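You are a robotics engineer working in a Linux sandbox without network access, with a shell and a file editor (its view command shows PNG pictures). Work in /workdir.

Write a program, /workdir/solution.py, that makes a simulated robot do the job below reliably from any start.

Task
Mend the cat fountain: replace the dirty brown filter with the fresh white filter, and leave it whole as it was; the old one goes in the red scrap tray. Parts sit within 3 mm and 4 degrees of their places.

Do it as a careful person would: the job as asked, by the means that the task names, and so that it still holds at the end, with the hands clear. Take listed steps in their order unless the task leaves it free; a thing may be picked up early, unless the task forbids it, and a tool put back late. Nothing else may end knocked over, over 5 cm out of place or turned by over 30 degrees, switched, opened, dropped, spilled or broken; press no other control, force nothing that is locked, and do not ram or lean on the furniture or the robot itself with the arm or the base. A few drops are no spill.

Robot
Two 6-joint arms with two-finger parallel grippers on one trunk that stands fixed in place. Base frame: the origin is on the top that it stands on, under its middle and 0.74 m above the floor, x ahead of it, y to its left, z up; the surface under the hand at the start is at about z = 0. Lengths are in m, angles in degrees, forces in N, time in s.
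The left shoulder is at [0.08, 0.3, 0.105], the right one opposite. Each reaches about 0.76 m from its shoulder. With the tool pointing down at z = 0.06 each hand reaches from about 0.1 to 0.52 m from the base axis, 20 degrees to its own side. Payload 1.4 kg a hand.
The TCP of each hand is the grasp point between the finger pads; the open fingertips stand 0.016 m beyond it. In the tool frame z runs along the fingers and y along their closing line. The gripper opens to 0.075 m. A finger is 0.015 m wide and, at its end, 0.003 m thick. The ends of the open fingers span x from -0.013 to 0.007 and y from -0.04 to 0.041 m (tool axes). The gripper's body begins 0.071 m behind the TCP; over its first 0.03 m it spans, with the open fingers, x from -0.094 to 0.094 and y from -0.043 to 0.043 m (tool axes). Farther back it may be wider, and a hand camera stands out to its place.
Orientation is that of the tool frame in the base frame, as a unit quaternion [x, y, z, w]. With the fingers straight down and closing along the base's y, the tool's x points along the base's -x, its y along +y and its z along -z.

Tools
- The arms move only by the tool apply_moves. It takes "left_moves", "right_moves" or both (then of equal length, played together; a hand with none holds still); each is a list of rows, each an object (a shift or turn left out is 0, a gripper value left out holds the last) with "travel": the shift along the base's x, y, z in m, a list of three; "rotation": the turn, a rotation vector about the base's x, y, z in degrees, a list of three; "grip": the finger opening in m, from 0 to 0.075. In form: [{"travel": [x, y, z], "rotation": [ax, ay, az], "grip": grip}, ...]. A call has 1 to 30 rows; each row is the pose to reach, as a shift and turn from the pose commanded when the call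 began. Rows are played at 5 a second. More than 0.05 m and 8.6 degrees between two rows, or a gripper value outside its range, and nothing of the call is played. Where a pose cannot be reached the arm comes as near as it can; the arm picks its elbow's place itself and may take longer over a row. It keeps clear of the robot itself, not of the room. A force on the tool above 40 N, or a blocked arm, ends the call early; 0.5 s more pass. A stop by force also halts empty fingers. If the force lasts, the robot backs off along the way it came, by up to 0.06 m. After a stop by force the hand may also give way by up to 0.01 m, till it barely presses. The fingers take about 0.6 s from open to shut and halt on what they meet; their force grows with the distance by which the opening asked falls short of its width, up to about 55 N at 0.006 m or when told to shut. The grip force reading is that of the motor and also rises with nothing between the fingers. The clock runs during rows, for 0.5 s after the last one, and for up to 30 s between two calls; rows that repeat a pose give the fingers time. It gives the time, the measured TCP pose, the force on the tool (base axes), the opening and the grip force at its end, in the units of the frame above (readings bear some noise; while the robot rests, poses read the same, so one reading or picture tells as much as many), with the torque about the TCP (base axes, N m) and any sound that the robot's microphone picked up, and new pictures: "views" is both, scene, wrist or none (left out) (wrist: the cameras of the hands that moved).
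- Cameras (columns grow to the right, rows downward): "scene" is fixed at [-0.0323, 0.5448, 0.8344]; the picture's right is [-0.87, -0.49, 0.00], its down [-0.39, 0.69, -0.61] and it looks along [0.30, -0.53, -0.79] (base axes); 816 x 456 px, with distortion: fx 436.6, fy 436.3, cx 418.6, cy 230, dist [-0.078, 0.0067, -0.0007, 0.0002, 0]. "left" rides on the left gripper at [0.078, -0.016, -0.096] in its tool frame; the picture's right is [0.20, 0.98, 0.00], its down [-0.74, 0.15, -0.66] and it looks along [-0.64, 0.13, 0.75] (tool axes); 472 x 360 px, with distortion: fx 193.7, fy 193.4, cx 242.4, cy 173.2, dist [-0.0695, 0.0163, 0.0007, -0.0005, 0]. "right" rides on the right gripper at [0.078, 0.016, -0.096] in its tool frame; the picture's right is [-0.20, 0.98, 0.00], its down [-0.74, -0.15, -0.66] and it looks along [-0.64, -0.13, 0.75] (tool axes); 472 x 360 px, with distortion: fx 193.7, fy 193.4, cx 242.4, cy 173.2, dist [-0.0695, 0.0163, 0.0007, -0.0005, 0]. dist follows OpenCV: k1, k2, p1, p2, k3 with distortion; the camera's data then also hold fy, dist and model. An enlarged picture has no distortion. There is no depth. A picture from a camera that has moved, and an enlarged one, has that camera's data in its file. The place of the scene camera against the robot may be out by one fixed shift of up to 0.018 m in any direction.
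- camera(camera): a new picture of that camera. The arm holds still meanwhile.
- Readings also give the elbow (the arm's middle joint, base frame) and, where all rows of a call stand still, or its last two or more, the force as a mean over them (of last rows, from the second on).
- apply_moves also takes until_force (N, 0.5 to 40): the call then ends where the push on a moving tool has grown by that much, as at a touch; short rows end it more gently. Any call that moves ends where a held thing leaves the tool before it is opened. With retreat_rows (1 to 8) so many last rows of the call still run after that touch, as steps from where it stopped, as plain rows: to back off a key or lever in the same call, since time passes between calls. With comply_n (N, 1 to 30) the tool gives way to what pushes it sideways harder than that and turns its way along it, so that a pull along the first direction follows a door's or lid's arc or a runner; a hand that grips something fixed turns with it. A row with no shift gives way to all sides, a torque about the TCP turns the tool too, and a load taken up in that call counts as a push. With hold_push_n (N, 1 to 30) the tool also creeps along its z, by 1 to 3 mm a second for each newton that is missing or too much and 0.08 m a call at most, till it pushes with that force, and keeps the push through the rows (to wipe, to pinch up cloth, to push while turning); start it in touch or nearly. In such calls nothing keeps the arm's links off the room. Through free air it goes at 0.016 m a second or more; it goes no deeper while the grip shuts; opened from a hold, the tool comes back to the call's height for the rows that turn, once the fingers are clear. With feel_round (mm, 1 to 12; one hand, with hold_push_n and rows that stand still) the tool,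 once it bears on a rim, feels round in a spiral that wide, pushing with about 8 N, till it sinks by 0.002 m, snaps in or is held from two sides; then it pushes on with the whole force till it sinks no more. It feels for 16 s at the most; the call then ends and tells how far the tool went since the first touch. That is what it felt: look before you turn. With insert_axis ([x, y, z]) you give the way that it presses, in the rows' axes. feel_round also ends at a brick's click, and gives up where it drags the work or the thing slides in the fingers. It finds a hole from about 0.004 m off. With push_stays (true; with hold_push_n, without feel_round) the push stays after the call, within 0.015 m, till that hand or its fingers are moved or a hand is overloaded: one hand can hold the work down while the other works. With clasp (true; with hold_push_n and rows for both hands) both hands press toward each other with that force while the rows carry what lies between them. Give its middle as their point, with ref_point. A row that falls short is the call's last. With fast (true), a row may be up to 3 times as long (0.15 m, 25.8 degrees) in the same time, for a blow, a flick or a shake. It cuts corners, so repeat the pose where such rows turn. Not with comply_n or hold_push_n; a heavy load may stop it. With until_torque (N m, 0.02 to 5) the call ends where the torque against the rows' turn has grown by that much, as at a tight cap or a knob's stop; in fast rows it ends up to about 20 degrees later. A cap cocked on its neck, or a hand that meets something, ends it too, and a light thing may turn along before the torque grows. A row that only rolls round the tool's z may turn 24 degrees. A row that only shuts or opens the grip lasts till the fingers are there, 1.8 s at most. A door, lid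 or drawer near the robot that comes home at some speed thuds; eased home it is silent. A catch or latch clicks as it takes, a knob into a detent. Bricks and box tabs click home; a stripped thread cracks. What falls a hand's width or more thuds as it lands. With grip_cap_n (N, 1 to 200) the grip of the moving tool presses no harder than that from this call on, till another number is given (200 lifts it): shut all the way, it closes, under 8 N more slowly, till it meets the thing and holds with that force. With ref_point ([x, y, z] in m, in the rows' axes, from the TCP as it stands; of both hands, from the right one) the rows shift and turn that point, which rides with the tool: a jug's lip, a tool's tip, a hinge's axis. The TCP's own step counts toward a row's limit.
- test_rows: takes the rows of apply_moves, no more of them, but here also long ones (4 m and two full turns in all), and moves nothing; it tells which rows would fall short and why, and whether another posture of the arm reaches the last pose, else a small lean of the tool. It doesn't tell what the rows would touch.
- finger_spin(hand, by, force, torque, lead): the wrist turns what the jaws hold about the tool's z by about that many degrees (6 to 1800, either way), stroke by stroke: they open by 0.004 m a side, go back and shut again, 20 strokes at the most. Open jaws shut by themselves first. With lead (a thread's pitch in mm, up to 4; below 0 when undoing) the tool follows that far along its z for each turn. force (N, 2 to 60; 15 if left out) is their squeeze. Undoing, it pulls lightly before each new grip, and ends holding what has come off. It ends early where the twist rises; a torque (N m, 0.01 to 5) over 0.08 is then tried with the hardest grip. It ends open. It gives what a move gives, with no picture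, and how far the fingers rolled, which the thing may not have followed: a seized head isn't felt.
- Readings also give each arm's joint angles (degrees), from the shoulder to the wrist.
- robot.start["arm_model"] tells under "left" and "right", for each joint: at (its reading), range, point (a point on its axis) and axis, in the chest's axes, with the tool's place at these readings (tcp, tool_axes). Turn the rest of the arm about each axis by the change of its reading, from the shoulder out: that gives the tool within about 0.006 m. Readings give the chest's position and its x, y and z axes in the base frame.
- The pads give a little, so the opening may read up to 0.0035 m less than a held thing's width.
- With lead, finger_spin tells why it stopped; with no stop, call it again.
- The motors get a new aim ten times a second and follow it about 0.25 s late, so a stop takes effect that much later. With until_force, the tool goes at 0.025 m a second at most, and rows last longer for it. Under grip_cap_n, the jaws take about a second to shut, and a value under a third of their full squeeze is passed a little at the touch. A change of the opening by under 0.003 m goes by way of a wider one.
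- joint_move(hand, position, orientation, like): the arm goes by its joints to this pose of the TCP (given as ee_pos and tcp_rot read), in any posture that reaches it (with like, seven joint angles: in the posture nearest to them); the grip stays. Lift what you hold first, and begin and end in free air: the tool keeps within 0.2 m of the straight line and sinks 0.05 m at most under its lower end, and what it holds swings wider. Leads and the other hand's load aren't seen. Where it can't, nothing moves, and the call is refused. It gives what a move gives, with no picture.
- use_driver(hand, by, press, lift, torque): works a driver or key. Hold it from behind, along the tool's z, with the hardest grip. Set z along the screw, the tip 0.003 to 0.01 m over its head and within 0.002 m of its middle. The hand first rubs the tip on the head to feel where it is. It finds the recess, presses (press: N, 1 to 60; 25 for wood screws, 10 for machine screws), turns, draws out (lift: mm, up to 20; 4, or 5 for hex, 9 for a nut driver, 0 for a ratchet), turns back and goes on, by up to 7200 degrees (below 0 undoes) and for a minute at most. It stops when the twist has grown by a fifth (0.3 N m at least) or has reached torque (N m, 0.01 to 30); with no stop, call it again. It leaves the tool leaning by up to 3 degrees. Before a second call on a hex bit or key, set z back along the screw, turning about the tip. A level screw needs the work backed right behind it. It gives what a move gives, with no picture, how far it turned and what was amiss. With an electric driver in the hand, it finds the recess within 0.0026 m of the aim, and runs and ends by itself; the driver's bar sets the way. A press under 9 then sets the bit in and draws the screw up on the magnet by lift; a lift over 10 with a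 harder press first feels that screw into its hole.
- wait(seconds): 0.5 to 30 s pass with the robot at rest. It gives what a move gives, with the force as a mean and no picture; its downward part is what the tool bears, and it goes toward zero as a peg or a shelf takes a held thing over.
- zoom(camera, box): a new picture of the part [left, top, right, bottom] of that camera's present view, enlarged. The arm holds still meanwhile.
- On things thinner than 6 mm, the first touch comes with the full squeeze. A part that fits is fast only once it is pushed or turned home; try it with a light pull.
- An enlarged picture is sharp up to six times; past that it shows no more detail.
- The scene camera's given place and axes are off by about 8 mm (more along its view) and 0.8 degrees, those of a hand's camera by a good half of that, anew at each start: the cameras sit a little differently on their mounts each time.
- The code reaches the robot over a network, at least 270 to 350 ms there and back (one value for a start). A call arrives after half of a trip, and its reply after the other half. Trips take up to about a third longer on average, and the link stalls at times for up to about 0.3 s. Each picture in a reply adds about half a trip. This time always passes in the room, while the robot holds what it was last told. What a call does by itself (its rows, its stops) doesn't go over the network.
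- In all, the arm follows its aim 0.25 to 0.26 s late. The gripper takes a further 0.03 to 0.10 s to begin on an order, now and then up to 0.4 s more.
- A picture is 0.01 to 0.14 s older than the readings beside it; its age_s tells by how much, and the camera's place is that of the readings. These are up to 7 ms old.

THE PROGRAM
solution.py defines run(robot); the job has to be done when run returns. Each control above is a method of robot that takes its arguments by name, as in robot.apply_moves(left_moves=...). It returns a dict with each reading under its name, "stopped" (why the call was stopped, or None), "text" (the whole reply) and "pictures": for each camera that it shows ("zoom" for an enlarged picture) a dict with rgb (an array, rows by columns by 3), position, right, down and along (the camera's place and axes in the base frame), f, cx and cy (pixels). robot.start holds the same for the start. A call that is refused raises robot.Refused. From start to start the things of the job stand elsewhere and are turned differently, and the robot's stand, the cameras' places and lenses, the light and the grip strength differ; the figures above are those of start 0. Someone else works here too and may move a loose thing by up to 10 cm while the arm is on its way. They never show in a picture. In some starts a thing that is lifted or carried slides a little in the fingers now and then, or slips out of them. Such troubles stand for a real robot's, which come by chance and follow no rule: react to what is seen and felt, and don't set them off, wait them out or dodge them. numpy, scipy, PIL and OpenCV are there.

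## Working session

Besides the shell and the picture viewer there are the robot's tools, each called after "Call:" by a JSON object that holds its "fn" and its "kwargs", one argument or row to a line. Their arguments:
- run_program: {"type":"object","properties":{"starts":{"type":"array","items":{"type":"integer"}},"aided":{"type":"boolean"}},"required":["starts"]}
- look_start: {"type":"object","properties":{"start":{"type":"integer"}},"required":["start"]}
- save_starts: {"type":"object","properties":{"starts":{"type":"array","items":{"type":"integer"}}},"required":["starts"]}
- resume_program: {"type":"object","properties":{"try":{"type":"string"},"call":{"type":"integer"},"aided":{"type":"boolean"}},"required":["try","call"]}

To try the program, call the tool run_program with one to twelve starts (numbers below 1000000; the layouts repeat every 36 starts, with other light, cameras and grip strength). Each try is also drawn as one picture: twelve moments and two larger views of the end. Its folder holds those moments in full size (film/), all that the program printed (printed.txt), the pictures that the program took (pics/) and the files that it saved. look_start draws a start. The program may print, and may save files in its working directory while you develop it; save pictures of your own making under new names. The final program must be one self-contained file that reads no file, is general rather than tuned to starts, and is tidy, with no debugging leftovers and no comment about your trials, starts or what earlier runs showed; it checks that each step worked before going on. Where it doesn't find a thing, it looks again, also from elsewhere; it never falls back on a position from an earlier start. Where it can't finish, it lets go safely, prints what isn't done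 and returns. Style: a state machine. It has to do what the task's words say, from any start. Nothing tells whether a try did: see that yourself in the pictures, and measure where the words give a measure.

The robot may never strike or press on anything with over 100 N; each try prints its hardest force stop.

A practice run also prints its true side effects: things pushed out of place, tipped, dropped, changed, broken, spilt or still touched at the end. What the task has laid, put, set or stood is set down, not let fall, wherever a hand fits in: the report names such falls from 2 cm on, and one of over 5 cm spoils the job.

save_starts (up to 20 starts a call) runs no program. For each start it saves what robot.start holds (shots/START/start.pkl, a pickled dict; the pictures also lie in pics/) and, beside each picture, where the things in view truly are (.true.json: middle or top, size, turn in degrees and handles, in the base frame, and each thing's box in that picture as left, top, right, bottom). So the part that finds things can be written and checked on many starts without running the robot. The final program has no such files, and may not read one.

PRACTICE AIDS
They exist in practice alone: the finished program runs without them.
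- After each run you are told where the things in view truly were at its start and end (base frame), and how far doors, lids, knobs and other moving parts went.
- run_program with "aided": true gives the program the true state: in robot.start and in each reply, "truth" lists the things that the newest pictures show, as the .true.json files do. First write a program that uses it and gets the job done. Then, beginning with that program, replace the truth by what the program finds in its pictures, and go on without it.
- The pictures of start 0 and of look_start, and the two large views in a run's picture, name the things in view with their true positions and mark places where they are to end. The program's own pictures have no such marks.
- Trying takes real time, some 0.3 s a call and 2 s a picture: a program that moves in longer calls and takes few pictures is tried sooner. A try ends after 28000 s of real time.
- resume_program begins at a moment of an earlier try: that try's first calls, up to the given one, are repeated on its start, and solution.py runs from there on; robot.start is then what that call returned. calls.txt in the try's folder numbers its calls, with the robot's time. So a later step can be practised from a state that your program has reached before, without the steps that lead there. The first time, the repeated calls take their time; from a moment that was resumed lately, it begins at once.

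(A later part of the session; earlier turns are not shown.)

```bash
cd /workdir/dev; cat src/30_fit.py src/50_calib.py; cat logger.py
```

```text
# ---------------------------------------------------------------- measuring a thing in a picture

def match_edges(view, thing, pose, reach, covers):
    """For each visible point of the thing's edges: the point, its normal in the picture, the nearest strong
    edge pixel within reach (m) along that normal, and whether there is one."""
    eye, scale = pose.inverse().apply(view.pose.p), view.scale(pose.p)
    count = int(np.ceil(max(reach * scale, 2.0) * 2))
    steps = np.arange(-count - 4, count + 5) / 2
    edges, hub = thing.edges, Cover(pose, *thing.hub, thing.height)
    if eye[2] < 0:
        edges, hub = thing.edges_below, Cover(pose, thing.hub[0], 0.0, thing.body[0])
    found = [(np.zeros((0, 3)), np.zeros((0, 2)), np.zeros((0, 2)), np.zeros(0, bool))]
    for edge in edges:
        model, tangents, outward = edge.points(eye)
        if len(model) == 0:
            continue
        pixels = view.project(pose.apply(model))
        along = unit(view.project(pose.apply(model + 1e-4 * tangents)) - pixels + 1e-9)
        normals = along[:, ::-1] * [1, -1]
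        out = view.project(pose.apply(model + 1e-4 * outward)) - pixels
        normals *= np.where((normals * out).sum(1) < 0, -1, 1)[:, None]
        on_hub = edge.foot[0] < hub.radius
        if on_hub and edge.sign < 0:
            keep = view.inside(pixels, 4)
        else:
            keep = view.shows(pose.apply(model), covers if on_hub else [hub, *covers], -5 * edge.sign * normals)
        if not keep.any():
            continue
        model, pixels, along, normals = model[keep], pixels[keep], along[keep], normals[keep]
        grid = pixels[:, None] + steps[:, None] * normals[:, None]
        profile = sum(sample(view.channels[edge.colour], grid + k * along[:, None]) for k in (-1, 0, 1)) / 3
        fall = -2 * edge.sign * ndimage.gaussian_filter1d(profile, 1.5, axis=1, order=1)[:, 3:-3]
        summits = (fall[:, 1:-1] >= fall[:, :-2]) & (fall[:, 1:-1] > fall[:, 2:])
        merit = summits * np.sqrt(np.maximum(fall[:, 1:-1], 0)) * np.exp(-(steps[4:-4] / steps[-5]) ** 2 / 2)
        best, rows = merit.argmax(1), np.arange(len(model))
        left, peak, right = (fall[rows, best + k] for k in range(3))
        offset = steps[4:-4][best] + 0.25 * (left - right) / np.minimum(left - 2 * peak + right, -1e-6)
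        good = (merit.max(1) > 0) & (peak > 2.5)
        found.append((model, normals, pixels + np.where(good, offset, 0)[:, None] * normals, good))
    return tuple(np.concatenate(column) for column in zip(*found))


def nudged(pose, x):
    return Pose(pose.p + x[:3], pose.R @ rot(x[3:]))


def adjust(misses, pose, prior, spread, tolerance, noise):
    """A robust Gauss-Newton fit of a pose. misses(pose) are in metres; spread is the prior's, in m and radians."""
    for _ in range(3):
        base = misses(pose)
        J = np.stack([(misses(nudged(pose, 1e-5 * axis)) - base) / 1e-5 for axis in np.eye(6)], 1)
        weights = np.clip(1 - (base / tolerance) ** 2, 0, None) ** 2 / noise ** 2
        drift = np.r_[pose.p - prior.p, rot_vector(prior.R.T @ pose.R)]
        H = J.T @ (J * weights[:, None]) + np.diag(spread ** -2.0)
        pose = nudged(pose, -np.linalg.solve(H, J.T @ (weights * base) + drift / spread ** 2))
    return pose


def fit_outline(view, thing, guess, spread, covers, reach):
    """The pose whose edges fit the picture best, and the share of its visible edge points that it explains."""
    pose, share = guess, 0.0
    while reach > 0.0009:
        model, normals, pixels, good = match_edges(view, thing, pose, reach, covers)
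        if good.sum() < 15:
            return guess, 0.0
        scale = view.scale(pose.p)

        def misses(trial):
            return ((view.project(trial.apply(model[good])) - pixels[good]) * normals[good]).sum(1) / scale

        pose = adjust(misses, pose, guess, spread, max(0.9 * reach, 1.5 / scale), max(0.0008, reach / 2))
        near = 0.0015 if thing is TRAY else 0.0005
        share = (np.abs(misses(pose)) < max(near, 0.8 / scale)).sum() / max(len(good), 40)
        reach *= 0.68
    return pose, share


def dark_dots(view):
    """The middles of the small dark spots that blue surrounds."""
    blue = view.rgb[..., 2]
    around = cv2.morphologyEx(blue, cv2.MORPH_CLOSE, np.ones((33, 33), np.uint8))
    count, labels, boxes, _ = cv2.connectedComponentsWithStats((blue < 0.6 * around).astype(np.uint8))
    dots = []
    for label, (x, y, w, h, _) in enumerate(boxes[1:], 1):
        if max(w, h) > 32 or min(x, y) < 2 or x + w + 2 > view.size[0] or y + h + 2 > view.size[1]:
            continue
        window = np.s_[y - 2:y + h + 2, x - 2:x + w + 2]
        rest = labels[window] != label
        ground = np.median(blue[window][rest])
        if np.percentile(view.channels["blue"][window][rest], 15) > 18 and blue[window][~rest].min() < 0.6 * ground:
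            depth = np.clip(0.9 * ground - blue[window], 1e-6, None)
            dots.append(np.array(ndimage.center_of_mass(depth))[::-1] + [x - 2, y - 2])
    return np.array(dots).reshape(-1, 2)


def likely_rings(view, dots, guess):
    """Poses of the dish to start a fit from: the guess, then those near it whose ring passes by the most dots."""
    yield guess
    radius, z = DISH_HOLES
    middles, rings = np.array(list(product(*[np.arange(-0.09, 0.091, 0.003)] * 2, [0.0]))), []
    for rise in np.arange(-0.06, 0.061, 0.012):
        flat = view.on_plane(dots, guess @ Pose((z + rise) * UP))
        votes = np.exp(-((np.linalg.norm(flat - middles[:, None], axis=-1) - radius) / 0.004) ** 2).sum(1)
        rings.append((votes.max() - 15 * abs(rise), guess @ Pose(middles[votes.argmax()] + rise * UP)))
    yield from (pose for _, pose in sorted(rings, key=lambda each: -each[0])[:5])


def fit_holes(view, dots, guess):
    """The dish's pose from its ring of holes, or None."""
    radius, z = DISH_HOLES
    pose, spread, step = guess, np.array([0.05, 0.05, 0.05, 0.3, 0.3, 0.5]), np.radians(DISH.period)
    for reach in (0.012, 0.006, 0.003, 0.001):
        flat = view.on_plane(dots, pose @ Pose(z * UP))
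        on_ring = np.abs(np.hypot(*flat[:, :2].T) - radius) < reach
        if on_ring.sum() < 6:
            return None
        angles, pixels = np.arctan2(flat[on_ring, 1], flat[on_ring, 0]), dots[on_ring]
        phase = np.angle(np.exp(2j * np.pi * angles / step).sum()) * step / (2 * np.pi)
        model = ring(radius, z, np.round((angles - phase) / step) * step)
        scale = view.scale(pose.p)

        def misses(trial):
            return (view.project(trial.apply(model)) - pixels).ravel() / scale

        pose = adjust(misses, pose.turned(np.degrees(phase)), guess, spread, 2 * reach, 0.0002)
    close = np.linalg.norm(misses(pose).reshape(-1, 2), axis=1) < max(0.0003, 0.5 / scale)
    if close.sum() < max(6, 0.8 * len(close)):
        return None
    return pose.turned(wrap(guess.yaw - pose.yaw) - wrap(guess.yaw - pose.yaw, DISH.period))


def ribs_aligned(view, pose, covers):
    """A filter's pose, turned by the least that lays its x axis along a rib."""
    angles = np.radians(np.arange(360.0))
    points = pose.apply(np.stack([ring(r, 0.0115, angles) for r in np.linspace(0.032, 0.054, 12)]))
    light = sample(view.channels["light"], view.project(points))
    shown = view.shows(points, [*covers, Cover(pose, 0.019, 0.0, 0.028)])
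    change = (ndimage.gaussian_filter1d(light, 0.7, axis=1, order=1, mode="wrap") * shown).sum(0)
    lines = np.sqrt(np.abs(change) / np.maximum(shown.sum(0), 6))
    folded = ndimage.gaussian_filter1d(lines.reshape(6, 60).sum(0), 2.5, mode="wrap")
    return pose.turned(wrap(folded.argmax(), 60))


def measure(view, thing, guess, rough=False, covers=(), turned=True):
    """The thing's pose as the picture shows it, or None. A rough guess may be centimetres off, and turned too."""
    if thing is DISH:
        dots = dark_dots(view)
        starts = likely_rings(view, dots, guess) if len(dots) >= 6 else ()
        return next(filter(None, (fit_holes(view, dots, start) for start in starts)), None)
    reach = min(0.02, thing.radius / 3.5) if rough else 0.007
    shift, rise, lean = {BASIN: (0.03, 0.002, 0.007), TRAY: (0.03, 0.007, 0.025)}.get(
        thing, (0.04, 0.03, 0.2) if rough else (0.01, 0.005, 0.04))
    spread = np.array([shift, shift, rise, lean, lean, 0.3 if thing in (DAISY, TRAY) else 1e-4])
    turns = {DAISY: (0, 15, -15), TRAY: range(0, 180, 20)}.get(thing, (0,)) if rough and turned else (0,)
    depths = (0.0, -0.007, 0.007) if thing is FRESH_FILTER else (0.0,)
    starts = [guess.turned(turn).shifted(depth * unit(guess.p - view.pose.p)) for turn, depth in product(turns, depths)]
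    looks = [thing, thing.in_shade()] if thing in FILTERS else [thing]
    fits = [fit_outline(view, look, start, spread, covers, reach) for look, start in product(looks, starts)]
    # Three sides of the tray also fit a tray that lies crosswise, but at a wrong height.
    pose, share = max(fits, key=lambda fit: fit[1] - 10 * (thing is TRAY) * abs(fit[0].p[2] - guess.p[2]))
    if share < 0.6:
        return None
    return ribs_aligned(view, pose, covers) if thing in FILTERS else pose


# ---------------------------------------------------------------- searching the table

CELL = 0.004
TABLE = np.stack(np.meshgrid(np.arange(-0.1, 0.72, CELL), np.arange(-0.8, 0.8, CELL), [0.0], indexing="ij"), -1)[:, :, 0]


def from_above(view, image, z, covers=()):
    """An image of the view laid out on the table's grid at a height; 0 where the view doesn't show it."""
    points = TABLE + z * UP
    return sample(image, view.project(points)) * view.shows(points, covers)


def ring_mean(image, inner, outer):
    steps = np.arange(-np.ceil(outer / CELL), np.ceil(outer / CELL) + 1) * CELL
    distance = np.hypot(*np.meshgrid(steps, steps))
    kernel = ((distance >= inner) & (distance <= outer)).astype(np.float32)
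    return cv2.filter2D(image.astype(np.float32), -1, kernel / kernel.sum(), borderType=cv2.BORDER_CONSTANT)


def peaks(score, points, least, apart):
    """The indices of up to three best scores whose points lie apart."""
    found = []
    while len(found) < 3 and score.max(initial=0.0) > least:
        found.append(np.unravel_index(score.argmax(), score.shape))
        score = score * (np.linalg.norm(points - points[found[-1]], axis=-1) > apart)
    return found


def search(view, thing, z, covers=()):
    """Places where a patch of the thing's colour and size stands at a height, with a score for each."""
    radius, *heights = thing.patch or (thing.radius, *thing.body)
    signs = view.masks[thing.colour] - view.masks["wood"]
    patch = np.minimum(*(from_above(view, signs, z + height, covers) for height in heights))
    score = ring_mean(patch, 0.0, 0.95 * radius) - 1.5 * ring_mean(patch > 0, 1.1 * radius, 1.1 * radius + 0.02)
    return [(float(score[best]), at_height(TABLE[best], z)) for best in peaks(score, TABLE, 0.2, 1.2 * thing.radius)]


def search_on_edge(view, thing, fountain):
    """The likeliest poses of a filter that stands on its edge by the basin or in it, its hub outward."""
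    distance, azimuth, twist, tilt = (each.ravel() for each in np.meshgrid(
        np.arange(0.015, 0.17, 0.007), np.arange(0, 360, 3), np.arange(-45, 46, 15), np.arange(45, 91, 15)))
    R = Rotation.from_euler("ZYZ", np.c_[azimuth + twist, tilt, -azimuth - twist], degrees=True).as_matrix()
    floor = np.where(distance < 0.075, thing.seat, 0.0)
    p = fountain + ring(distance, floor + thing.radius * np.sin(np.radians(tilt)), np.radians(azimuth))
    facing = (unit(view.pose.p - p) * R[:, :, 2]).sum(1) > 0.4
    p, R = p[facing], R[facing]

    def around(image, radius, z):
        points = p[:, None] + ring(radius, z, np.radians(np.arange(0, 360, 15))) @ R.transpose(0, 2, 1)
        return ndimage.map_coordinates(image, view.project(points).transpose(2, 0, 1)[::-1], order=1)

    def strength(step):
        return np.sqrt(np.clip(step / 36, 0, 1)).mean(1)

    light, colour = (cv2.GaussianBlur(view.channels[name], (0, 0), 1.0) for name in ("light", thing.colour))
    score = (around(view.masks["white" if thing is FRESH_FILTER else "warm"], 0.045, 0.012).mean(1)
             + strength(np.abs(around(colour, 0.059, 0.012) - around(colour, 0.068, 0.009)))
             - strength(np.abs(around(colour, 0.05, 0.012) - around(colour, 0.041, 0.012)))
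             + 0.7 * strength(around(light, 0.012, 0.026) - around(light, 0.0, 0.026)))
    return [Pose(p[best], R[best]) for best in peaks(score, p, 1.7, 0.015)]


def free_room(views):
    """For each cell of the table's grid, how far bare wood reaches round it. Joints tell the floor from wood."""
    seen = blocked = np.zeros(TABLE.shape[:2], bool)
    for view in views:
        light = cv2.GaussianBlur(view.channels["light"], (0, 0), 0.7)
        joints = cv2.morphologyEx(light, cv2.MORPH_BLACKHAT, np.ones((7, 7), np.uint8)) > 0.2 * light
        other = cv2.dilate((joints | (view.masks["warm"] == 0)).astype(np.float32), np.ones((2, 2), np.uint8))
        clear = 1 - cv2.dilate(view.masks["gripper"], np.ones((9, 9), np.uint8))
        seen = seen | (from_above(view, clear, 0.0) > 0.5)
        blocked = blocked | (from_above(view, other * clear, 0.0) > 0.3)
    return cv2.distanceTransform(np.pad(seen & ~blocked, 1).astype(np.uint8), cv2.DIST_L2, 5)[1:-1, 1:-1] * CELL


# ---------------------------------------------------------------- calibration

def finger_tips(views, tool, opening):
    """The middle between the open fingers' tips in the tool's axes, or None. The views are taken against different
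    backgrounds, so only the fingers are dark in all of them; the tool's pose is that of the last."""
    brightness = np.max([view.rgb.max(2) + np.ptp(view.rgb, axis=2) for view in views], axis=0)
    view, pixels = views[-1], []
    along, across = np.meshgrid(np.arange(-18, 18, 0.1), np.arange(-14, 14, 0.1), indexing="ij")
    apart = opening + 0.003
    for sign in (-1, 1):
        tip = TIP_CORNER + [0, sign * apart / 2, 0]
        middle, beyond = view.project(tool.apply([tip, tip + 0.002 * UP]))
        axis = unit(beyond - middle) * view.scale(tool.apply(tip)) * 1e-3
        grid = middle + along[..., None] * axis + across[..., None] * [-axis[1], axis[0]]
        patch = sample(brightness, grid)
        dark = patch < (np.percentile(patch, 3) + np.percentile(patch, 70)) / 2
        labels = cv2.connectedComponents(dark.astype(np.uint8))[1]
        finger = labels == np.bincount(labels[0], minlength=2)[1:].argmax() + 1
        rows = np.nonzero(finger.sum(1) > 12)[0]
        end = rows[-1] if len(rows) > 60 else len(patch)
        cut_off = end > len(patch) - 5 or finger[end - 15:, [0, -1]].any()
        if cut_off or (finger[[end - 15, end - 30, end - 60]].sum(1) > [72, 92, 140]).any():
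            return None
        pixels.append(grid[end, int(round(np.nonzero(finger[end - 15:end + 1])[1].mean()))])
    rays = view.rays(pixels) @ tool.R
    depths = np.linalg.lstsq(np.c_[-rays[0], rays[1]], [0, apart, 0], rcond=None)[0]
    tips = rays * depths[:, None]
    if norm(tips[1] - tips[0] - [0, apart, 0]) > 0.002:
        return None
    return tool.inverse().apply(view.pose.p) + tips.mean(0)


class Calibration:
    """Finds both arms' joint offsets and camera mounts from views of the fingertips and of the resting dish."""

    SPREAD = np.array([2.0, 1.5, 3.0, 3.0, 2.0, 2.0, 5.0, 5.0, 5.0, 0.4, 0.4, 0.4])

    def __init__(self, arms):
        self.arms, self.shifts, self.sightings = arms, {}, []
        for arm in arms:
            arm.errors = np.zeros(12)

    def add_tips(self, arm, tips):
        arm.errors[6:9] = self.shifts[arm] = 1e3 * (TIP_CORNER - tips)

    def add_dish(self, arm, dish):
        """Takes the dish as the arm's camera sees it now. Returns its corrected pose, and whether all views agree."""
        seen = arm.camera_pose(arm.q, arm.errors).inverse() @ dish
        self.sightings.append((arm, arm.q, seen))
        fit = least_squares(self.misses, np.concatenate([each.errors for each in self.arms]),
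                            max_nfev=8, loss="soft_l1", f_scale=3)
        for each, errors in zip(self.arms, fit.x.reshape(-1, 12)):
            each.errors = errors.copy()
        return arm.camera_pose(arm.q, arm.errors) @ seen, np.abs(fit.fun).max() < 7

    def misses(self, x):
        errors = dict(zip(self.arms, x.reshape(-1, 12)))
        poses = [arm.camera_pose(q, errors[arm]) @ seen for arm, q, seen in self.sightings]
        places = np.array([[*pose.p[:2], wrap(pose.yaw - poses[0].yaw, DISH.period)] for pose in poses])
        return np.concatenate(
            [errors[arm] / self.SPREAD for arm in self.arms]
            + [(errors[arm][6:9] - shift) / 0.4 for arm, shift in self.shifts.items()]
            + [np.r_[(pose.p[2] - DISH.seat) / 0.001, np.degrees(pose.R[:2, 2]) / 0.15] for pose in poses]
            + [((places - places.mean(0)) / [0.001, 0.001, 0.2]).ravel()])


# ================================================================ development only
import pickle, traceback
np.set_printoptions(suppress=True, linewidth=200, precision=1)
LOG = []; OUT = open('log.txt', 'w'); CTX = dict(state='', truth={}, calls=0, time=0)
def say(*a): print(*a, file=OUT, flush=True)
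def ps(p): return 'None' if not p else '%s tilt %.1f yaw %.1f' % (p.p * 1e3, p.tilt, p.yaw)
TN = {'basin': 'fountain basin', 'dish': 'blue fountain dish', 'daisy': 'daisy spout', 'fresh filter': 'fresh white filter', 'dirty filter': 'dirty brown filter', 'tray': 'red scrap tray'}
def tr(name):
    t = CTX['truth'].get(TN[name])
    return '' if not t else '  [true %s z %s tilt %s yaw %s]' % ([round(1e3 * c) for c in t['centre'][:2]], round(1e3 * t['foot_top_z'][0]), t['tilt'], t['yaw'])
class Spy:
    def __init__(self, robot): self.r = robot; self.start = robot.start; self.Refused = robot.Refused
    def __getattr__(self, name):
        def call(**k):
            r = getattr(self.r, name)(**k); CTX['calls'] += 1; CTX['time'] = r.get('time_s', CTX['time'])
            if 'truth' in r and name in ('camera', 'zoom'): CTX['truth'] = {t['name']: t for t in r['truth'] if 'centre' in t}
            odd = [l for l in r['text'].split('\n') if not l.startswith(('left_', 'right_', 'chest', 'time', 'head pan', 'left joints allow', 'right joints allow'))]
            if name == 'apply_moves' and (r.get('stopped') or odd): say('   !!', name, r.get('stopped'), '|', ' / '.join(odd)[:400], '|', r.get('heard'))
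            if name == 'apply_moves' and CTX['state'] == 'press': say('   force', [r[k[:-5] + 'ft_force'] for k in k], [r[k[:-5] + 'ee_pos'] for k in k])
            if name == 'test_rows' and 'every row' not in r['text']: say('   test:', r['text'][:200])
            return r
        return call
_look = Arm.look
def look(self, points=None):
    v = _look(self, points); v.n = len(LOG); t = self.pose
    LOG.append(dict(tag='%d %s' % (v.n, CTX['state']), side=self.side, rgb=cv2.imencode('.png', v.rgb.astype(np.uint8))[1].ravel(), K=v.K, dist=v.dist, p=v.pose.p, R=v.pose.R, tp=t.p, tR=t.R, w=self.opening, truth=CTX['truth'], fits=[], zoom=points is not None))
    return v
Arm.look = look
_measure = measure
def measure(view, thing, guess, rough=False, covers=(), turned=True):
    p = _measure(view, thing, guess, rough, covers, turned)
    LOG[view.n]['fits'].append(dict(name=thing.name, guess=(guess.p, guess.R), rough=rough, covers=[(c.pose.p, c.pose.R, c.radius, c.low, c.high) for c in covers], pose=p and (p.p, p.R)))
    say('   #%d %s %s%s: %s%s%s' % (view.n, LOG[view.n]['side'][0], thing.name, '~' * rough, ps(p), ' d=%s' % ((p.p - guess.p) * 1e3) if p else ' guess %s' % (guess.p * 1e3), tr(thing.name)))
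    return p
def _wrap(cls, name, show):
    f = getattr(cls, name)
    def g(self, *a, **k):
        r = f(self, *a, **k); say(show(self, a, r)); return r
    setattr(cls, name, g)
def _state(name):
    f = getattr(Job, name)
    def g(self):
        CTX['state'] = name
        say('%s %s  call %d t=%.0f' % (name.upper(), self.todo and (self.part.name, self.destination), CTX['calls'], CTX['time']))
        if name == 'plan' and len(self.todo) <= STOP_AT: return State.DONE
        try: return f(self)
        except Exception as e: say('  TROUBLE', repr(e)); raise
    setattr(Job, name, g)
for s in State:
    if s is not State.DONE: _state(s.name.lower())
_wrap(Calibration, 'add_dish', lambda s, a, r: '   cal %s %s worst %.1f' % (a[0].side, a[0].errors, np.abs(s.misses(np.concatenate([x.errors for x in s.arms]))).max()))
_wrap(Calibration, 'add_tips', lambda s, a, r: '   tips %s %s' % (a[0].side, a[0].errors[6:9]))
_wrap(Job, 'on_pipe_axis', lambda s, a, r: '  => %s' % ps(r))
_lower = Arm.lower; _move = Arm.move; LAG = []
def move(self, *a, **k):
    _move(self, *a, **k); LAG.append(round(1e3 * (self.pose.p[2] - a[-1].p[2]), 1))
def lower(self, goal, *a):
    LAG.clear(); r = _lower(self, goal, *a); say('   lower r=%.2f: %s off %s lags %s' % (self.radius(goal.p), r, (self.pose.p - goal.p) * 1e3, list(map(float, LAG)))); return r
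Arm.move, Arm.lower = move, lower
_watch = watch_pose
def watch_pose(arm, fountain, other, postures):
    r = _watch(arm, fountain, other, postures); say('   watch', arm.side, (r.p - fountain) * 100, 'gap %.3f' % arm.clearance(r, other, postures)); return r
_wrap(Arm, 'grip', lambda s, a, r: '   grip %.4f -> %.4f' % (a[0], s.opening))
_plan = plan_grip
def plan_grip(arm, part, pose, goal, *a):
    r = _plan(arm, part, pose, goal, *a)
    say('   plan', arm.side, r and ('lean %.0f' % (180 - r[0].tilt), ps(r[1]), 'r %.2f %.2f' % (arm.radius(pose.p), arm.radius(goal.p))))
    return r
_turn = plan_turn
def plan_turn(arm, part, pose, *a):
    r = _turn(arm, part, pose, *a); say('   turn plan', arm.side, r and ('tool tilt %.0f' % (180 - (pose @ r[0].inverse()).tilt), ps(r[1]), ps(r[2]))); return r
INJECT = None; STOP_AT = -1
#INJ
def arm_injection(job, spy):
    """opens the fingers once in chosen steps, where the part is a chosen distance from the fountain's axis"""
    import zlib
    rng = np.random.default_rng(zlib.crc32(np.asarray(spy.start['pictures']['scene']['rgb']).tobytes()) + INJECT['seed'])
    plan = {n: rng.uniform(*INJECT['range'][STEPS[6 - n][0].name[:3]]) for n in INJECT['steps'](rng)}
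    if INJECT.get('stop'): globals()['STOP_AT'] = min(plan) - 1
    say('injections', plan); real = spy.r.apply_moves
    def apply_moves(**k):
        key = job.arm.side + '_moves'; n = len(job.todo)
        if job.holding and n in plan and CTX['state'] in ('carry', 'aim') and key in k and job.todo[0] in STEPS:
            rows = k[key]; d = [norm((job.held_pose.p + r['travel'] - job.fountain)[:2]) for r in rows]
            for i in range(len(rows) - 1):
                if min(d[i:i + 2]) <= plan[n] <= max(d[i:i + 2]):
                    t = (plan[n] - d[i]) / (d[i + 1] - d[i]); j = max(i + int(round(t)) - 1, 0)
                    rows[j]['grip'] = job.part.width + 0.008
                    rows += [dict(rows[-1]) for _ in range(min(30, j + 6) - len(rows))]
                    if j + 4 >= len(rows): del rows[j]['grip']; break
                    rows[j + 4]['grip'] = 0.0
                    say('  INJECT', job.part.name, 'd=%.3f' % plan.pop(n)); break
        return real(**k)
    class Wrapped:
        def __getattr__(s, name): return apply_moves if name == 'apply_moves' else getattr(robot_, name)
    robot_ = spy.r; spy.r = Wrapped()
def run(robot):
    try:
        spy = Spy(robot); job = Job(spy)
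        if INJECT: arm_injection(job, spy)
        job.run()
    except Exception: say(traceback.format_exc()); raise
    finally: say('END call %d t=%.0f pictures %d' % (CTX['calls'], CTX['time'], len(LOG))); pickle.dump(LOG, open('log.pkl', 'wb'))
```

```bash
cd /workdir; ls runs | tail -15; ls runs/018_start12; grep -v "^   #" runs/018_start12/log.txt | cut -c1-220 | tail -90
```

```text
016_start108
016_start109
016_start110
016_start111
017_start1
018_start12
018_start13
018_start14
018_start2
018_start20
018_start21
018_start23
018_start24
018_start27
018_start9
calls.txt
film
film.png
log.pkl
log.txt
pics
printed.txt
solution.py
   test: left hand would fall short: row 15 (row 15: the arm would meet the robot's body; short by 0.007 m and 0.0 degrees; no clear posture reaches the last pose from here; it does with the tool turned by [-1
   plan left ('lean 15', '[225.9 402.2   4. ] tilt 0.0 yaw 101.3', 'r 0.24 0.19')
GRASP ('dirty filter', 'into the tray')  call 152 t=249
   lower r=0.24: False off [ 0.1 -0.8 -0.6] lags [0.6, 0.1, 1.4, 0.2, -0.6]
   lower r=0.24: False off [ 0.3 -0.1 -0.2] lags [-0.1, 0.8, -0.2]
   grip 0.0000 -> 0.0309
LIFT ('dirty filter', 'into the tray')  call 172 t=280
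CARRY ('dirty filter', 'into the tray')  call 174 t=284
AIM ('dirty filter', 'into the tray')  call 176 t=291
SET_DOWN ('dirty filter', 'into the tray')  call 179 t=294
   lower r=0.19: False off [-0.  -0.1  0.7] lags [0.3, 0.1, 0.7]
   lower r=0.19: True off [ 0.1  0.9 38. ] lags [0.0, 0.5, 3.6, 8.8]
CENTRE ('dirty filter', 'into the tray')  call 191 t=311
RELEASE ('dirty filter', 'into the tray')  call 192 t=311
   grip 0.0505 -> 0.0509
CHECK ('dirty filter', 'into the tray')  call 195 t=318
PLAN ('fresh filter', 'onto the pipe')  call 199 t=322
   plan right ('lean 15', '[186.3  97.2  56. ] tilt 0.0 yaw 1.7', 'r 0.19 0.42')
APPROACH ('fresh filter', 'onto the pipe')  call 202 t=326
   test: right hand would fall short: row 15 (row 15: the arm would meet the robot's body; short by 0.005 m and 0.0 degrees; no clear posture reaches the last pose from here; it does with the tool turned by [-
   test: right hand would fall short: row 10, 11, 12, 13, 14, 15 (row 10: the arm would meet the robot's body; short by 0.01 m and 0.0 degrees; no clear posture reaches the last pose from here; it does with th
   plan right ('lean 15', '[186.3  97.2  56. ] tilt 0.0 yaw 1.7', 'r 0.18 0.42')
GRASP ('fresh filter', 'onto the pipe')  call 209 t=332
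   lower r=0.18: False off [0.8 1.2 0.2] lags [2.2, -0.0, 1.5, -1.0, 1.4, 0.2]
   lower r=0.18: False off [0.2 1.  0.4] lags [-0.8, -0.9, 0.4]
   grip 0.0000 -> 0.0304
LIFT ('fresh filter', 'onto the pipe')  call 238 t=376
CARRY ('fresh filter', 'onto the pipe')  call 240 t=381
  INJECT fresh filter d=0.059
   grip 0.0000 -> 0.0000
  TROUBLE Trouble('the fresh filter slipped out of the fingers')
FIND ('fresh filter', 'onto the pipe')  call 243 t=391
   grip 0.0505 -> 0.0504
PLAN ('fresh filter', 'onto the pipe')  call 287 t=488
   plan left ('lean 15', '[186.3  97.2  56. ] tilt 0.0 yaw 1.7', 'r 0.32 0.24')
APPROACH ('fresh filter', 'onto the pipe')  call 290 t=497
  TROUBLE Trouble("the fresh filter isn't where it was")
FIND ('fresh filter', 'onto the pipe')  call 297 t=503
   grip 0.0505 -> 0.0507
PLAN ('fresh filter', 'onto the pipe')  call 307 t=525
PICK_UP ('fresh filter', 'onto the pipe')  call 307 t=525
   turn plan right None
   turn plan left ('tool tilt 21', '[173.  -41.3 196.3] tilt 64.3 yaw -7.1', '[ 167.  -148.2   31.5] tilt 30.0 yaw 33.4')
   lower r=0.31: False off [ 0.7 -0.6  1.3] lags [1.6, 1.4, 1.3]
   grip 0.0000 -> 0.0112
TURN_OVER ('fresh filter', 'onto the pipe')  call 317 t=562
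   lower r=0.41: True off [ 0.6 -5.8 37.2] lags [0.7, 1.6, 4.6, 7.7, 9.1, 13.6]
   grip 0.0750 -> 0.0749
FIND ('fresh filter', 'onto the pipe')  call 328 t=586
   grip 0.0505 -> 0.0509
PLAN ('fresh filter', 'onto the pipe')  call 332 t=600
   test: right hand would fall short: row 14, 15 (row 14: the arm would meet the robot's body; short by 0.004 m and 0.0 degrees; no clear posture reaches the last pose from here; it does with the tool turned b
   test: right hand would fall short: row 10, 11, 12, 13, 14, 15 (row 10: the arm would meet the robot's body; short by 0.016 m and 0.0 degrees; no clear posture reaches the last pose from here; it does with t
   plan right ('lean 15', '[186.3  97.2  56. ] tilt 0.0 yaw 61.7', 'r 0.18 0.42')
APPROACH ('fresh filter', 'onto the pipe')  call 338 t=603
   test: right hand would fall short: row 10, 11, 12, 13, 14, 15 (row 10: the arm would meet the robot's body; short by 0.017 m and 0.0 degrees; no clear posture reaches the last pose from here; it does with t
   test: right hand would fall short: row 14, 15 (row 14: the arm would meet the robot's body; short by 0.005 m and 0.0 degrees; no clear posture reaches the last pose from here; it does with the tool turned b
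   test: right hand would fall short: row 11, 12, 13, 14, 15 (row 11: the arm would meet the robot's body; short by 0.006 m and 0.0 degrees; no clear posture reaches the last pose from here; it does with the t
   test: right hand would fall short: row 10, 11, 12, 13, 14, 15 (row 10: the arm would meet the robot's body; short by 0.028 m and 0.0 degrees; no clear posture reaches the last pose from here; it does with t
   test: right hand would fall short: row 10, 11, 12, 13, 14, 15 (row 10: the arm would meet the robot's body; short by 0.032 m and 0.0 degrees; no clear posture reaches the last pose from here; it does with t
   plan right ('lean 15', '[186.3  97.2  56. ] tilt 0.0 yaw 61.7', 'r 0.18 0.42')
GRASP ('fresh filter', 'onto the pipe')  call 348 t=608
   lower r=0.18: False off [ 1.3  1.6 -0.3] lags [-0.1, 1.6, -0.2, -0.3, -0.3]
   lower r=0.17: False off [-1.   0.  -0.1] lags [-0.7, -0.1]
   grip 0.0000 -> 0.0308
LIFT ('fresh filter', 'onto the pipe')  call 362 t=634
CARRY ('fresh filter', 'onto the pipe')  call 364 t=639
AIM ('fresh filter', 'onto the pipe')  call 366 t=644
   test: left hand would fall short: row 2, 3, 4, 5, 6, 7, 8, 9, 10 (row 2: the arm would meet the other arm; short by 0.065 m and 16.0 degrees; another posture of the arm reaches the last pose)
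right hand wou
   test: left hand would fall short: row 2, 3, 4, 5, 6, 7, 8, 9, 10 (row 2: the arm would meet the other arm; short by 0.081 m and 19.0 degrees; another posture of the arm reaches the last pose)
right hand wou
   test: left hand would fall short: row 2, 3, 4, 5, 6, 7, 8, 9, 10 (row 2: the arm would meet the other arm; short by 0.094 m and 20.0 degrees; another posture of the arm reaches the last pose)
right hand wou
  TROUBLE Trouble('the left hand finds no room to watch the basin')
LIFT ('fresh filter', 'onto the pipe')  call 369 t=644
CARRY ('fresh filter', 'onto the pipe')  call 371 t=656
AIM ('fresh filter', 'onto the pipe')  call 373 t=660
   test: left hand would fall short: row 2, 3, 4, 5, 6, 7, 8, 9, 10 (row 2: the arm would meet the other arm; short by 0.068 m and 17.0 degrees; another posture of the arm reaches the last pose)
right hand wou
   test: left hand would fall short: row 2, 3, 4, 5, 6, 7, 8, 9, 10 (row 2: the arm would meet the other arm; short by 0.085 m and 20.0 degrees; another posture of the arm reaches the last pose)
right hand wou
   test: left hand would fall short: row 2, 3, 4, 5, 6, 7, 8, 9, 10 (row 2: the arm would meet the other arm; short by 0.093 m and 20.0 degrees; another posture of the arm reaches the last pose)
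right hand wou
  TROUBLE Trouble('the left hand finds no room to watch the basin')
GIVE_UP ('fresh filter', 'onto the pipe')  call 376 t=660
LIFT ('fresh filter', 'onto the pipe')  call 376 t=660
   lower r=0.21: True off [-0.9 -0.7 26.1] lags [1.0, 1.7, -0.7, 1.8, 2.1, -0.8, 1.7, -0.4, -0.5, -0.3, -0.0, -0.2, 3.9, 14.6]
   grip 0.0505 -> 0.0507
END call 396 t=714 pictures 126
```

```bash
cd /workdir; sed -n '/call 366/,$p' runs/018_start12/log.txt | cut -c1-420 | head -20; grep -n "watch\|test" runs/018_start12/log.txt | cut -c1-200 | head -12; ls runs | grep "start12$\|start48\|start84"; cat dev/show.py
```

```text
AIM ('fresh filter', 'onto the pipe')  call 366 t=644
   test: left hand would fall short: row 2, 3, 4, 5, 6, 7, 8, 9, 10 (row 2: the arm would meet the other arm; short by 0.065 m and 16.0 degrees; another posture of the arm reaches the last pose)
right hand wou
   test: left hand would fall short: row 2, 3, 4, 5, 6, 7, 8, 9, 10 (row 2: the arm would meet the other arm; short by 0.081 m and 19.0 degrees; another posture of the arm reaches the last pose)
right hand wou
   test: left hand would fall short: row 2, 3, 4, 5, 6, 7, 8, 9, 10 (row 2: the arm would meet the other arm; short by 0.094 m and 20.0 degrees; another posture of the arm reaches the last pose)
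right hand wou
  TROUBLE Trouble('the left hand finds no room to watch the basin')
LIFT ('fresh filter', 'onto the pipe')  call 369 t=644
   #123 r fresh filter: [184.6  99.4 142.6] tilt 0.1 yaw 64.0 d=[-0.7  0.6  0.2]  [true [197, 94] z 141 tilt 0 yaw -119.0]
CARRY ('fresh filter', 'onto the pipe')  call 371 t=656
   #124 r fresh filter: [186.3  97.2 140.8] tilt 0.3 yaw 60.2 d=[-0.9  1.1  0.4]  [true [196, 92] z 140 tilt 0 yaw -122.0]
AIM ('fresh filter', 'onto the pipe')  call 373 t=660
   test: left hand would fall short: row 2, 3, 4, 5, 6, 7, 8, 9, 10 (row 2: the arm would meet the other arm; short by 0.068 m and 17.0 degrees; another posture of the arm reaches the last pose)
right hand wou
   test: left hand would fall short: row 2, 3, 4, 5, 6, 7, 8, 9, 10 (row 2: the arm would meet the other arm; short by 0.085 m and 20.0 degrees; another posture of the arm reaches the last pose)
right hand wou
   test: left hand would fall short: row 2, 3, 4, 5, 6, 7, 8, 9, 10 (row 2: the arm would meet the other arm; short by 0.093 m and 20.0 degrees; another posture of the arm reaches the last pose)
right hand wou
  TROUBLE Trouble('the left hand finds no room to watch the basin')
13:   watch left [-13.6   5.7  26. ] gap 0.329
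22:   watch right [ -5.3 -16.1  26. ] gap 0.246
80:   test: left hand would fall short: row 15 (row 15: the arm would meet the robot's body; short by 0.007 m and 0.0 degrees; no clear posture reaches the last pose from here; it does with the tool t
81:   test: left hand would fall short: row 15 (row 15: the arm would meet the robot's body; short by 0.007 m and 0.0 degrees; no clear posture reaches the last pose from here; it does with the tool t
85:   test: left hand would fall short: row 15 (row 15: the arm would meet the robot's body; short by 0.007 m and 0.0 degrees; no clear posture reaches the last pose from here; it does with the tool t
86:   test: left hand would fall short: row 15 (row 15: the arm would meet the robot's body; short by 0.007 m and 0.0 degrees; no clear posture reaches the last pose from here; it does with the tool t
120:   test: right hand would fall short: row 15 (row 15: the arm would meet the robot's body; short by 0.005 m and 0.0 degrees; no clear posture reaches the last pose from here; it does with the tool
121:   test: right hand would fall short: row 10, 11, 12, 13, 14, 15 (row 10: the arm would meet the robot's body; short by 0.01 m and 0.0 degrees; no clear posture reaches the last pose from here; it
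209:   test: right hand would fall short: row 14, 15 (row 14: the arm would meet the robot's body; short by 0.004 m and 0.0 degrees; no clear posture reaches the last pose from here; it does with the 
210:   test: right hand would fall short: row 10, 11, 12, 13, 14, 15 (row 10: the arm would meet the robot's body; short by 0.016 m and 0.0 degrees; no clear posture reaches the last pose from here; i
214:   test: right hand would fall short: row 10, 11, 12, 13, 14, 15 (row 10: the arm would meet the robot's body; short by 0.017 m and 0.0 degrees; no clear posture reaches the last pose from here; i
215:   test: right hand would fall short: row 14, 15 (row 14: the arm would meet the robot's body; short by 0.005 m and 0.0 degrees; no clear posture reaches the last pose from here; it does with the 
012_start12
013_start12
014_start12
015_start12
018_start12
exec(open('/workdir/dev/lib.py').read())
TH={t.name:t for t in (BASIN,DISH,DAISY,FRESH_FILTER,DIRTY_FILTER,TRAY)}
def covs(f): return [Cover(Pose(c[0],c[1]),*c[2:]) for c in f['covers']]
def pic(l):
    v=mkview(l);P=[];G=[]
    for f in l['fits']:
        if f['pose'] is not None:
            p=Pose(*f['pose']);m,n,px,g=match_edges(v,TH[f['name']],p,0.001,covs(f));P+=list(p.apply(m));G+=list(g)
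    return draw(v,np.array(P),2,G,l['tag']+' '+l['side'][0]+' '+' '.join(f['name'][:5]+('' if f['pose'] is not None else '-') for f in l['fits']))
if __name__=='__main__':
    L=load(sys.argv[1]);idx=[]
    for a in sys.argv[2].split(','):
        a=[int(x) for x in a.split('-')];idx+=list(range(a[0],min(a[-1]+1,len(L))))
    n=2 if len(idx)<=4 else 3 if len(idx)<=6 else 4 if len(idx)<=12 else 5
    sheet([pic(L[i]) for i in idx],n,(1600//n,1600//n*360//472))
```

View /workdir/runs/018_start12/film.png

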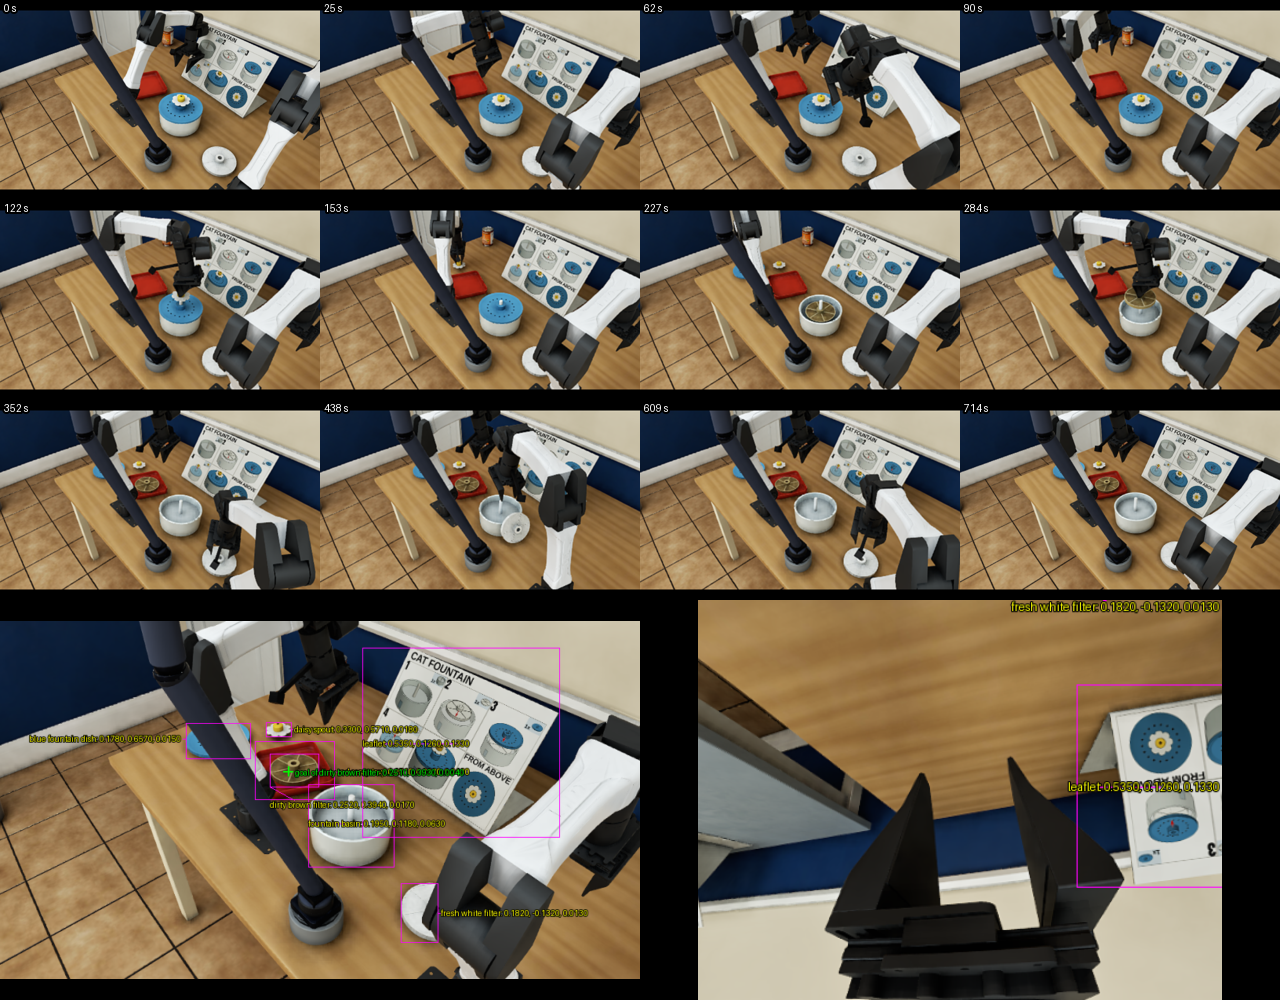

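```bash
cd /workdir; for r in 012 013 014 015; do echo $r; grep -n "watch\|TROUBLE\|^END\|INJECT" runs/${r}_start12/log.txt | cut -c1-160 | head -14; done; cat dev/lib.py; cat dev/t26.py | head -40
```

```text
012
139:  TROUBLE Trouble('the right arm was stopped (it fell short)')
167:  TROUBLE Trouble('the right arm was stopped (it fell short)')
196:  TROUBLE Trouble('the right arm was stopped (it fell short)')
221:  TROUBLE Trouble('the right arm was stopped (it fell short)')
226:  TROUBLE Trouble('the left arm was stopped (it fell short)')
256:  TROUBLE Trouble('the right arm was stopped (it fell short)')
281:  TROUBLE Trouble('the right arm was stopped (it fell short)')
309:  TROUBLE Trouble('the right arm was stopped (it fell short)')
320:END call 338 t=519 pictures 123
013
12:   watch left [-13.6   5.7  26. ] gap 0.330
21:   watch right [ -5.3 -16.2  26. ] gap 0.246
99:  TROUBLE Trouble("the tray isn't where it was")
109:  TROUBLE Trouble("the tray isn't where it was")
119:  TROUBLE Trouble("the tray isn't where it was")
161:   watch left [-16.1   5.4  26. ] gap 0.037
163:  TROUBLE Trouble('the left arm was stopped (it fell short)')
169:   watch left [-16.1   5.4  26. ] gap 0.037
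171:  TROUBLE Trouble('the left arm was stopped (it fell short)')
177:   watch left [-16.1   5.4  26. ] gap 0.036
179:  TROUBLE Trouble('the left arm was stopped (it fell short)')
185:   watch left [-16.1   5.4  26. ] gap 0.036
187:  TROUBLE Trouble('the left arm was stopped (it fell short)')
193:   watch left [-16.1   5.4  26. ] gap 0.036
014
12:   watch left [-13.6   5.7  26. ] gap 0.330
21:   watch right [ -5.3 -16.2  26. ] gap 0.246
136:  TROUBLE Trouble('the left hand finds no room to watch the basin')
149:  TROUBLE Trouble('the left hand finds no room to watch the basin')
162:  TROUBLE Trouble('the left hand finds no room to watch the basin')
173:  TROUBLE Trouble('the left hand finds no room to watch the basin')
184:  TROUBLE Trouble('the left hand finds no room to watch the basin')
195:  TROUBLE Trouble('the left hand finds no room to watch the basin')
206:  TROUBLE Trouble('the left hand finds no room to watch the basin')
217:  TROUBLE Trouble('the left hand finds no room to watch the basin')
223:END call 301 t=526 pictures 83
015
13:   watch left [-13.6   5.7  26. ] gap 0.331
22:   watch right [ -5.3 -16.2  26. ] gap 0.246
44:  INJECT daisy d=0.040
45:  TROUBLE Trouble('the daisy slipped out of the fingers')
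95:  INJECT dish d=0.020
96:  TROUBLE Trouble('the dish slipped out of the fingers')
145:  INJECT dirty filter d=0.035
146:  TROUBLE Trouble('the dirty filter slipped out of the fingers')
170:  TROUBLE Trouble('the dirty filter is nowhere to be seen')
172:END call 286 t=531 pictures 101
import glob,pickle,os,time,json,sys
for _f in sorted(glob.glob('/workdir/dev/src/*.py')): exec(compile(open(_f).read(),_f,'exec'))
np.set_printoptions(suppress=True,linewidth=170,precision=1)
def mkview(l):
    K=l['K'];R=l['R'];rgb=l['rgb']
    if rgb.ndim==1: rgb=cv2.imdecode(rgb,1)
    v=View(dict(rgb=rgb,position=l['p'],right=R[:,0],down=R[:,1],along=R[:,2],f=K[0,0],fy=K[1,1],cx=K[0,2],cy=K[1,2],dist=l['dist']))
    if l.get('tp') is not None: v.tool=Pose(l['tp'],l['tR']);v.opening=l['w']
    return v
def load(run): return pickle.load(open(f'/workdir/runs/{run}/log.pkl','rb'))
def byTag(L,t): return mkview([l for l in L if l['tag']==t][-1])
def draw(v,pts,k=2,cols=None,text=None):
    im=cv2.resize(v.rgb[:,:,::-1].astype(np.uint8),None,fx=k,fy=k,interpolation=cv2.INTER_CUBIC)
    for i,u in enumerate(v.project(pts) if len(pts) else []):
        if abs(u).max()<5000: cv2.circle(im,tuple(np.round((u+0.5)*k-0.5).astype(int).tolist()),1,(0,0,255) if cols is None or not cols[i] else (0,255,0),-1)
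    if text: cv2.putText(im,text,(4,14*k),0,0.45*k,(255,0,255),k)
    return im
def drawfit(v,thing,pose,covers=(),k=2,text=None):
    if pose is None: return draw(v,[],k,text=(text or '')+' NONE')
    m,n,px,g=match_edges(v,thing,pose,0.001,covers)
    return draw(v,pose.apply(m),k,g,text)
def sheet(ims,n,size=None,name='a.jpg'):
    size=size or ims[0].shape[1::-1]
    ims=[cv2.resize(i,size,interpolation=cv2.INTER_AREA) for i in ims]
    while len(ims)%n: ims.append(0*ims[0])
    cv2.imwrite('/workdir/dev/'+name,np.vstack([np.hstack(ims[i:i+n]) for i in range(0,len(ims),n)]),[1,90])
__name__='x';exec(open('/workdir/dev/t6.py').read())
st=pickle.load(open('/workdir/shots/0/start.pkl','rb'));arms=[Arm(R(st),s) for s in SIDES]
rng=np.random.default_rng(0);C=Counter()
for n in range(36):
    if not os.path.exists(f'/workdir/shots/{n}/start.pkl'): continue
    T=truth(n);g=lambda k: at_height(T[k]['centre'],0) if k in T else None
    F=g('blue fountain dish');W=g('fresh white filter');Y=g('red scrap tray')
    if W is None or Y is None: continue
    out=[]
    for part,rest in ((FRESH_FILTER,W),(DIRTY_FILTER,Y),(DAISY,None))[int(sys.argv[1]):]:
        if part is DAISY:
            a=arms[n%2]; rest=a.base+rng.uniform(.24,.4)*heading(rng.uniform(10,80)*np.sign(a.base[1])); sh=rng.uniform(.35,1); p=F+sh*(rest-F); p=a.within(p,0.21,1); th=rng.choice([180,147]); az=rng.uniform(0,360)
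            pose=Pose(p+0.036*UP,Rotation.from_euler('ZYZ',[az,th,0],degrees=True).as_matrix())
        else:
            az=np.degrees(np.arctan2(*(rest-F)[1::-1]))+rng.uniform(-25,25); th=rng.uniform(55,90); inside=rng.random()<0.15
            d=0.09+0.083/np.tan(np.radians(th))-0.063*np.cos(np.radians(th)) if not inside else 0.01
            pose=Pose(F+d*heading(az)+(0.056*inside+0.063*np.sin(np.radians(th)))*UP,Rotation.from_euler('ZYZ',[az+rng.uniform(-15,15),th,0],degrees=True).as_matrix())
        t=time.time();r=[plan_turn(a,part,pose,rest,F) for a in arms];C[part.name,any(r)]+=1
        out.append('%s %3d r %.2f %.2f %s %.0fs'%(part.name[:5],th,*[a.radius(pose.p) for a in arms],['%d/%d'%(180-(pose@x[0].inverse()).tilt,x[1][2].tilt) if x else '-' for x in r],time.time()-t))
    print(n,' | '.join(out),flush=True)
print(C)
```

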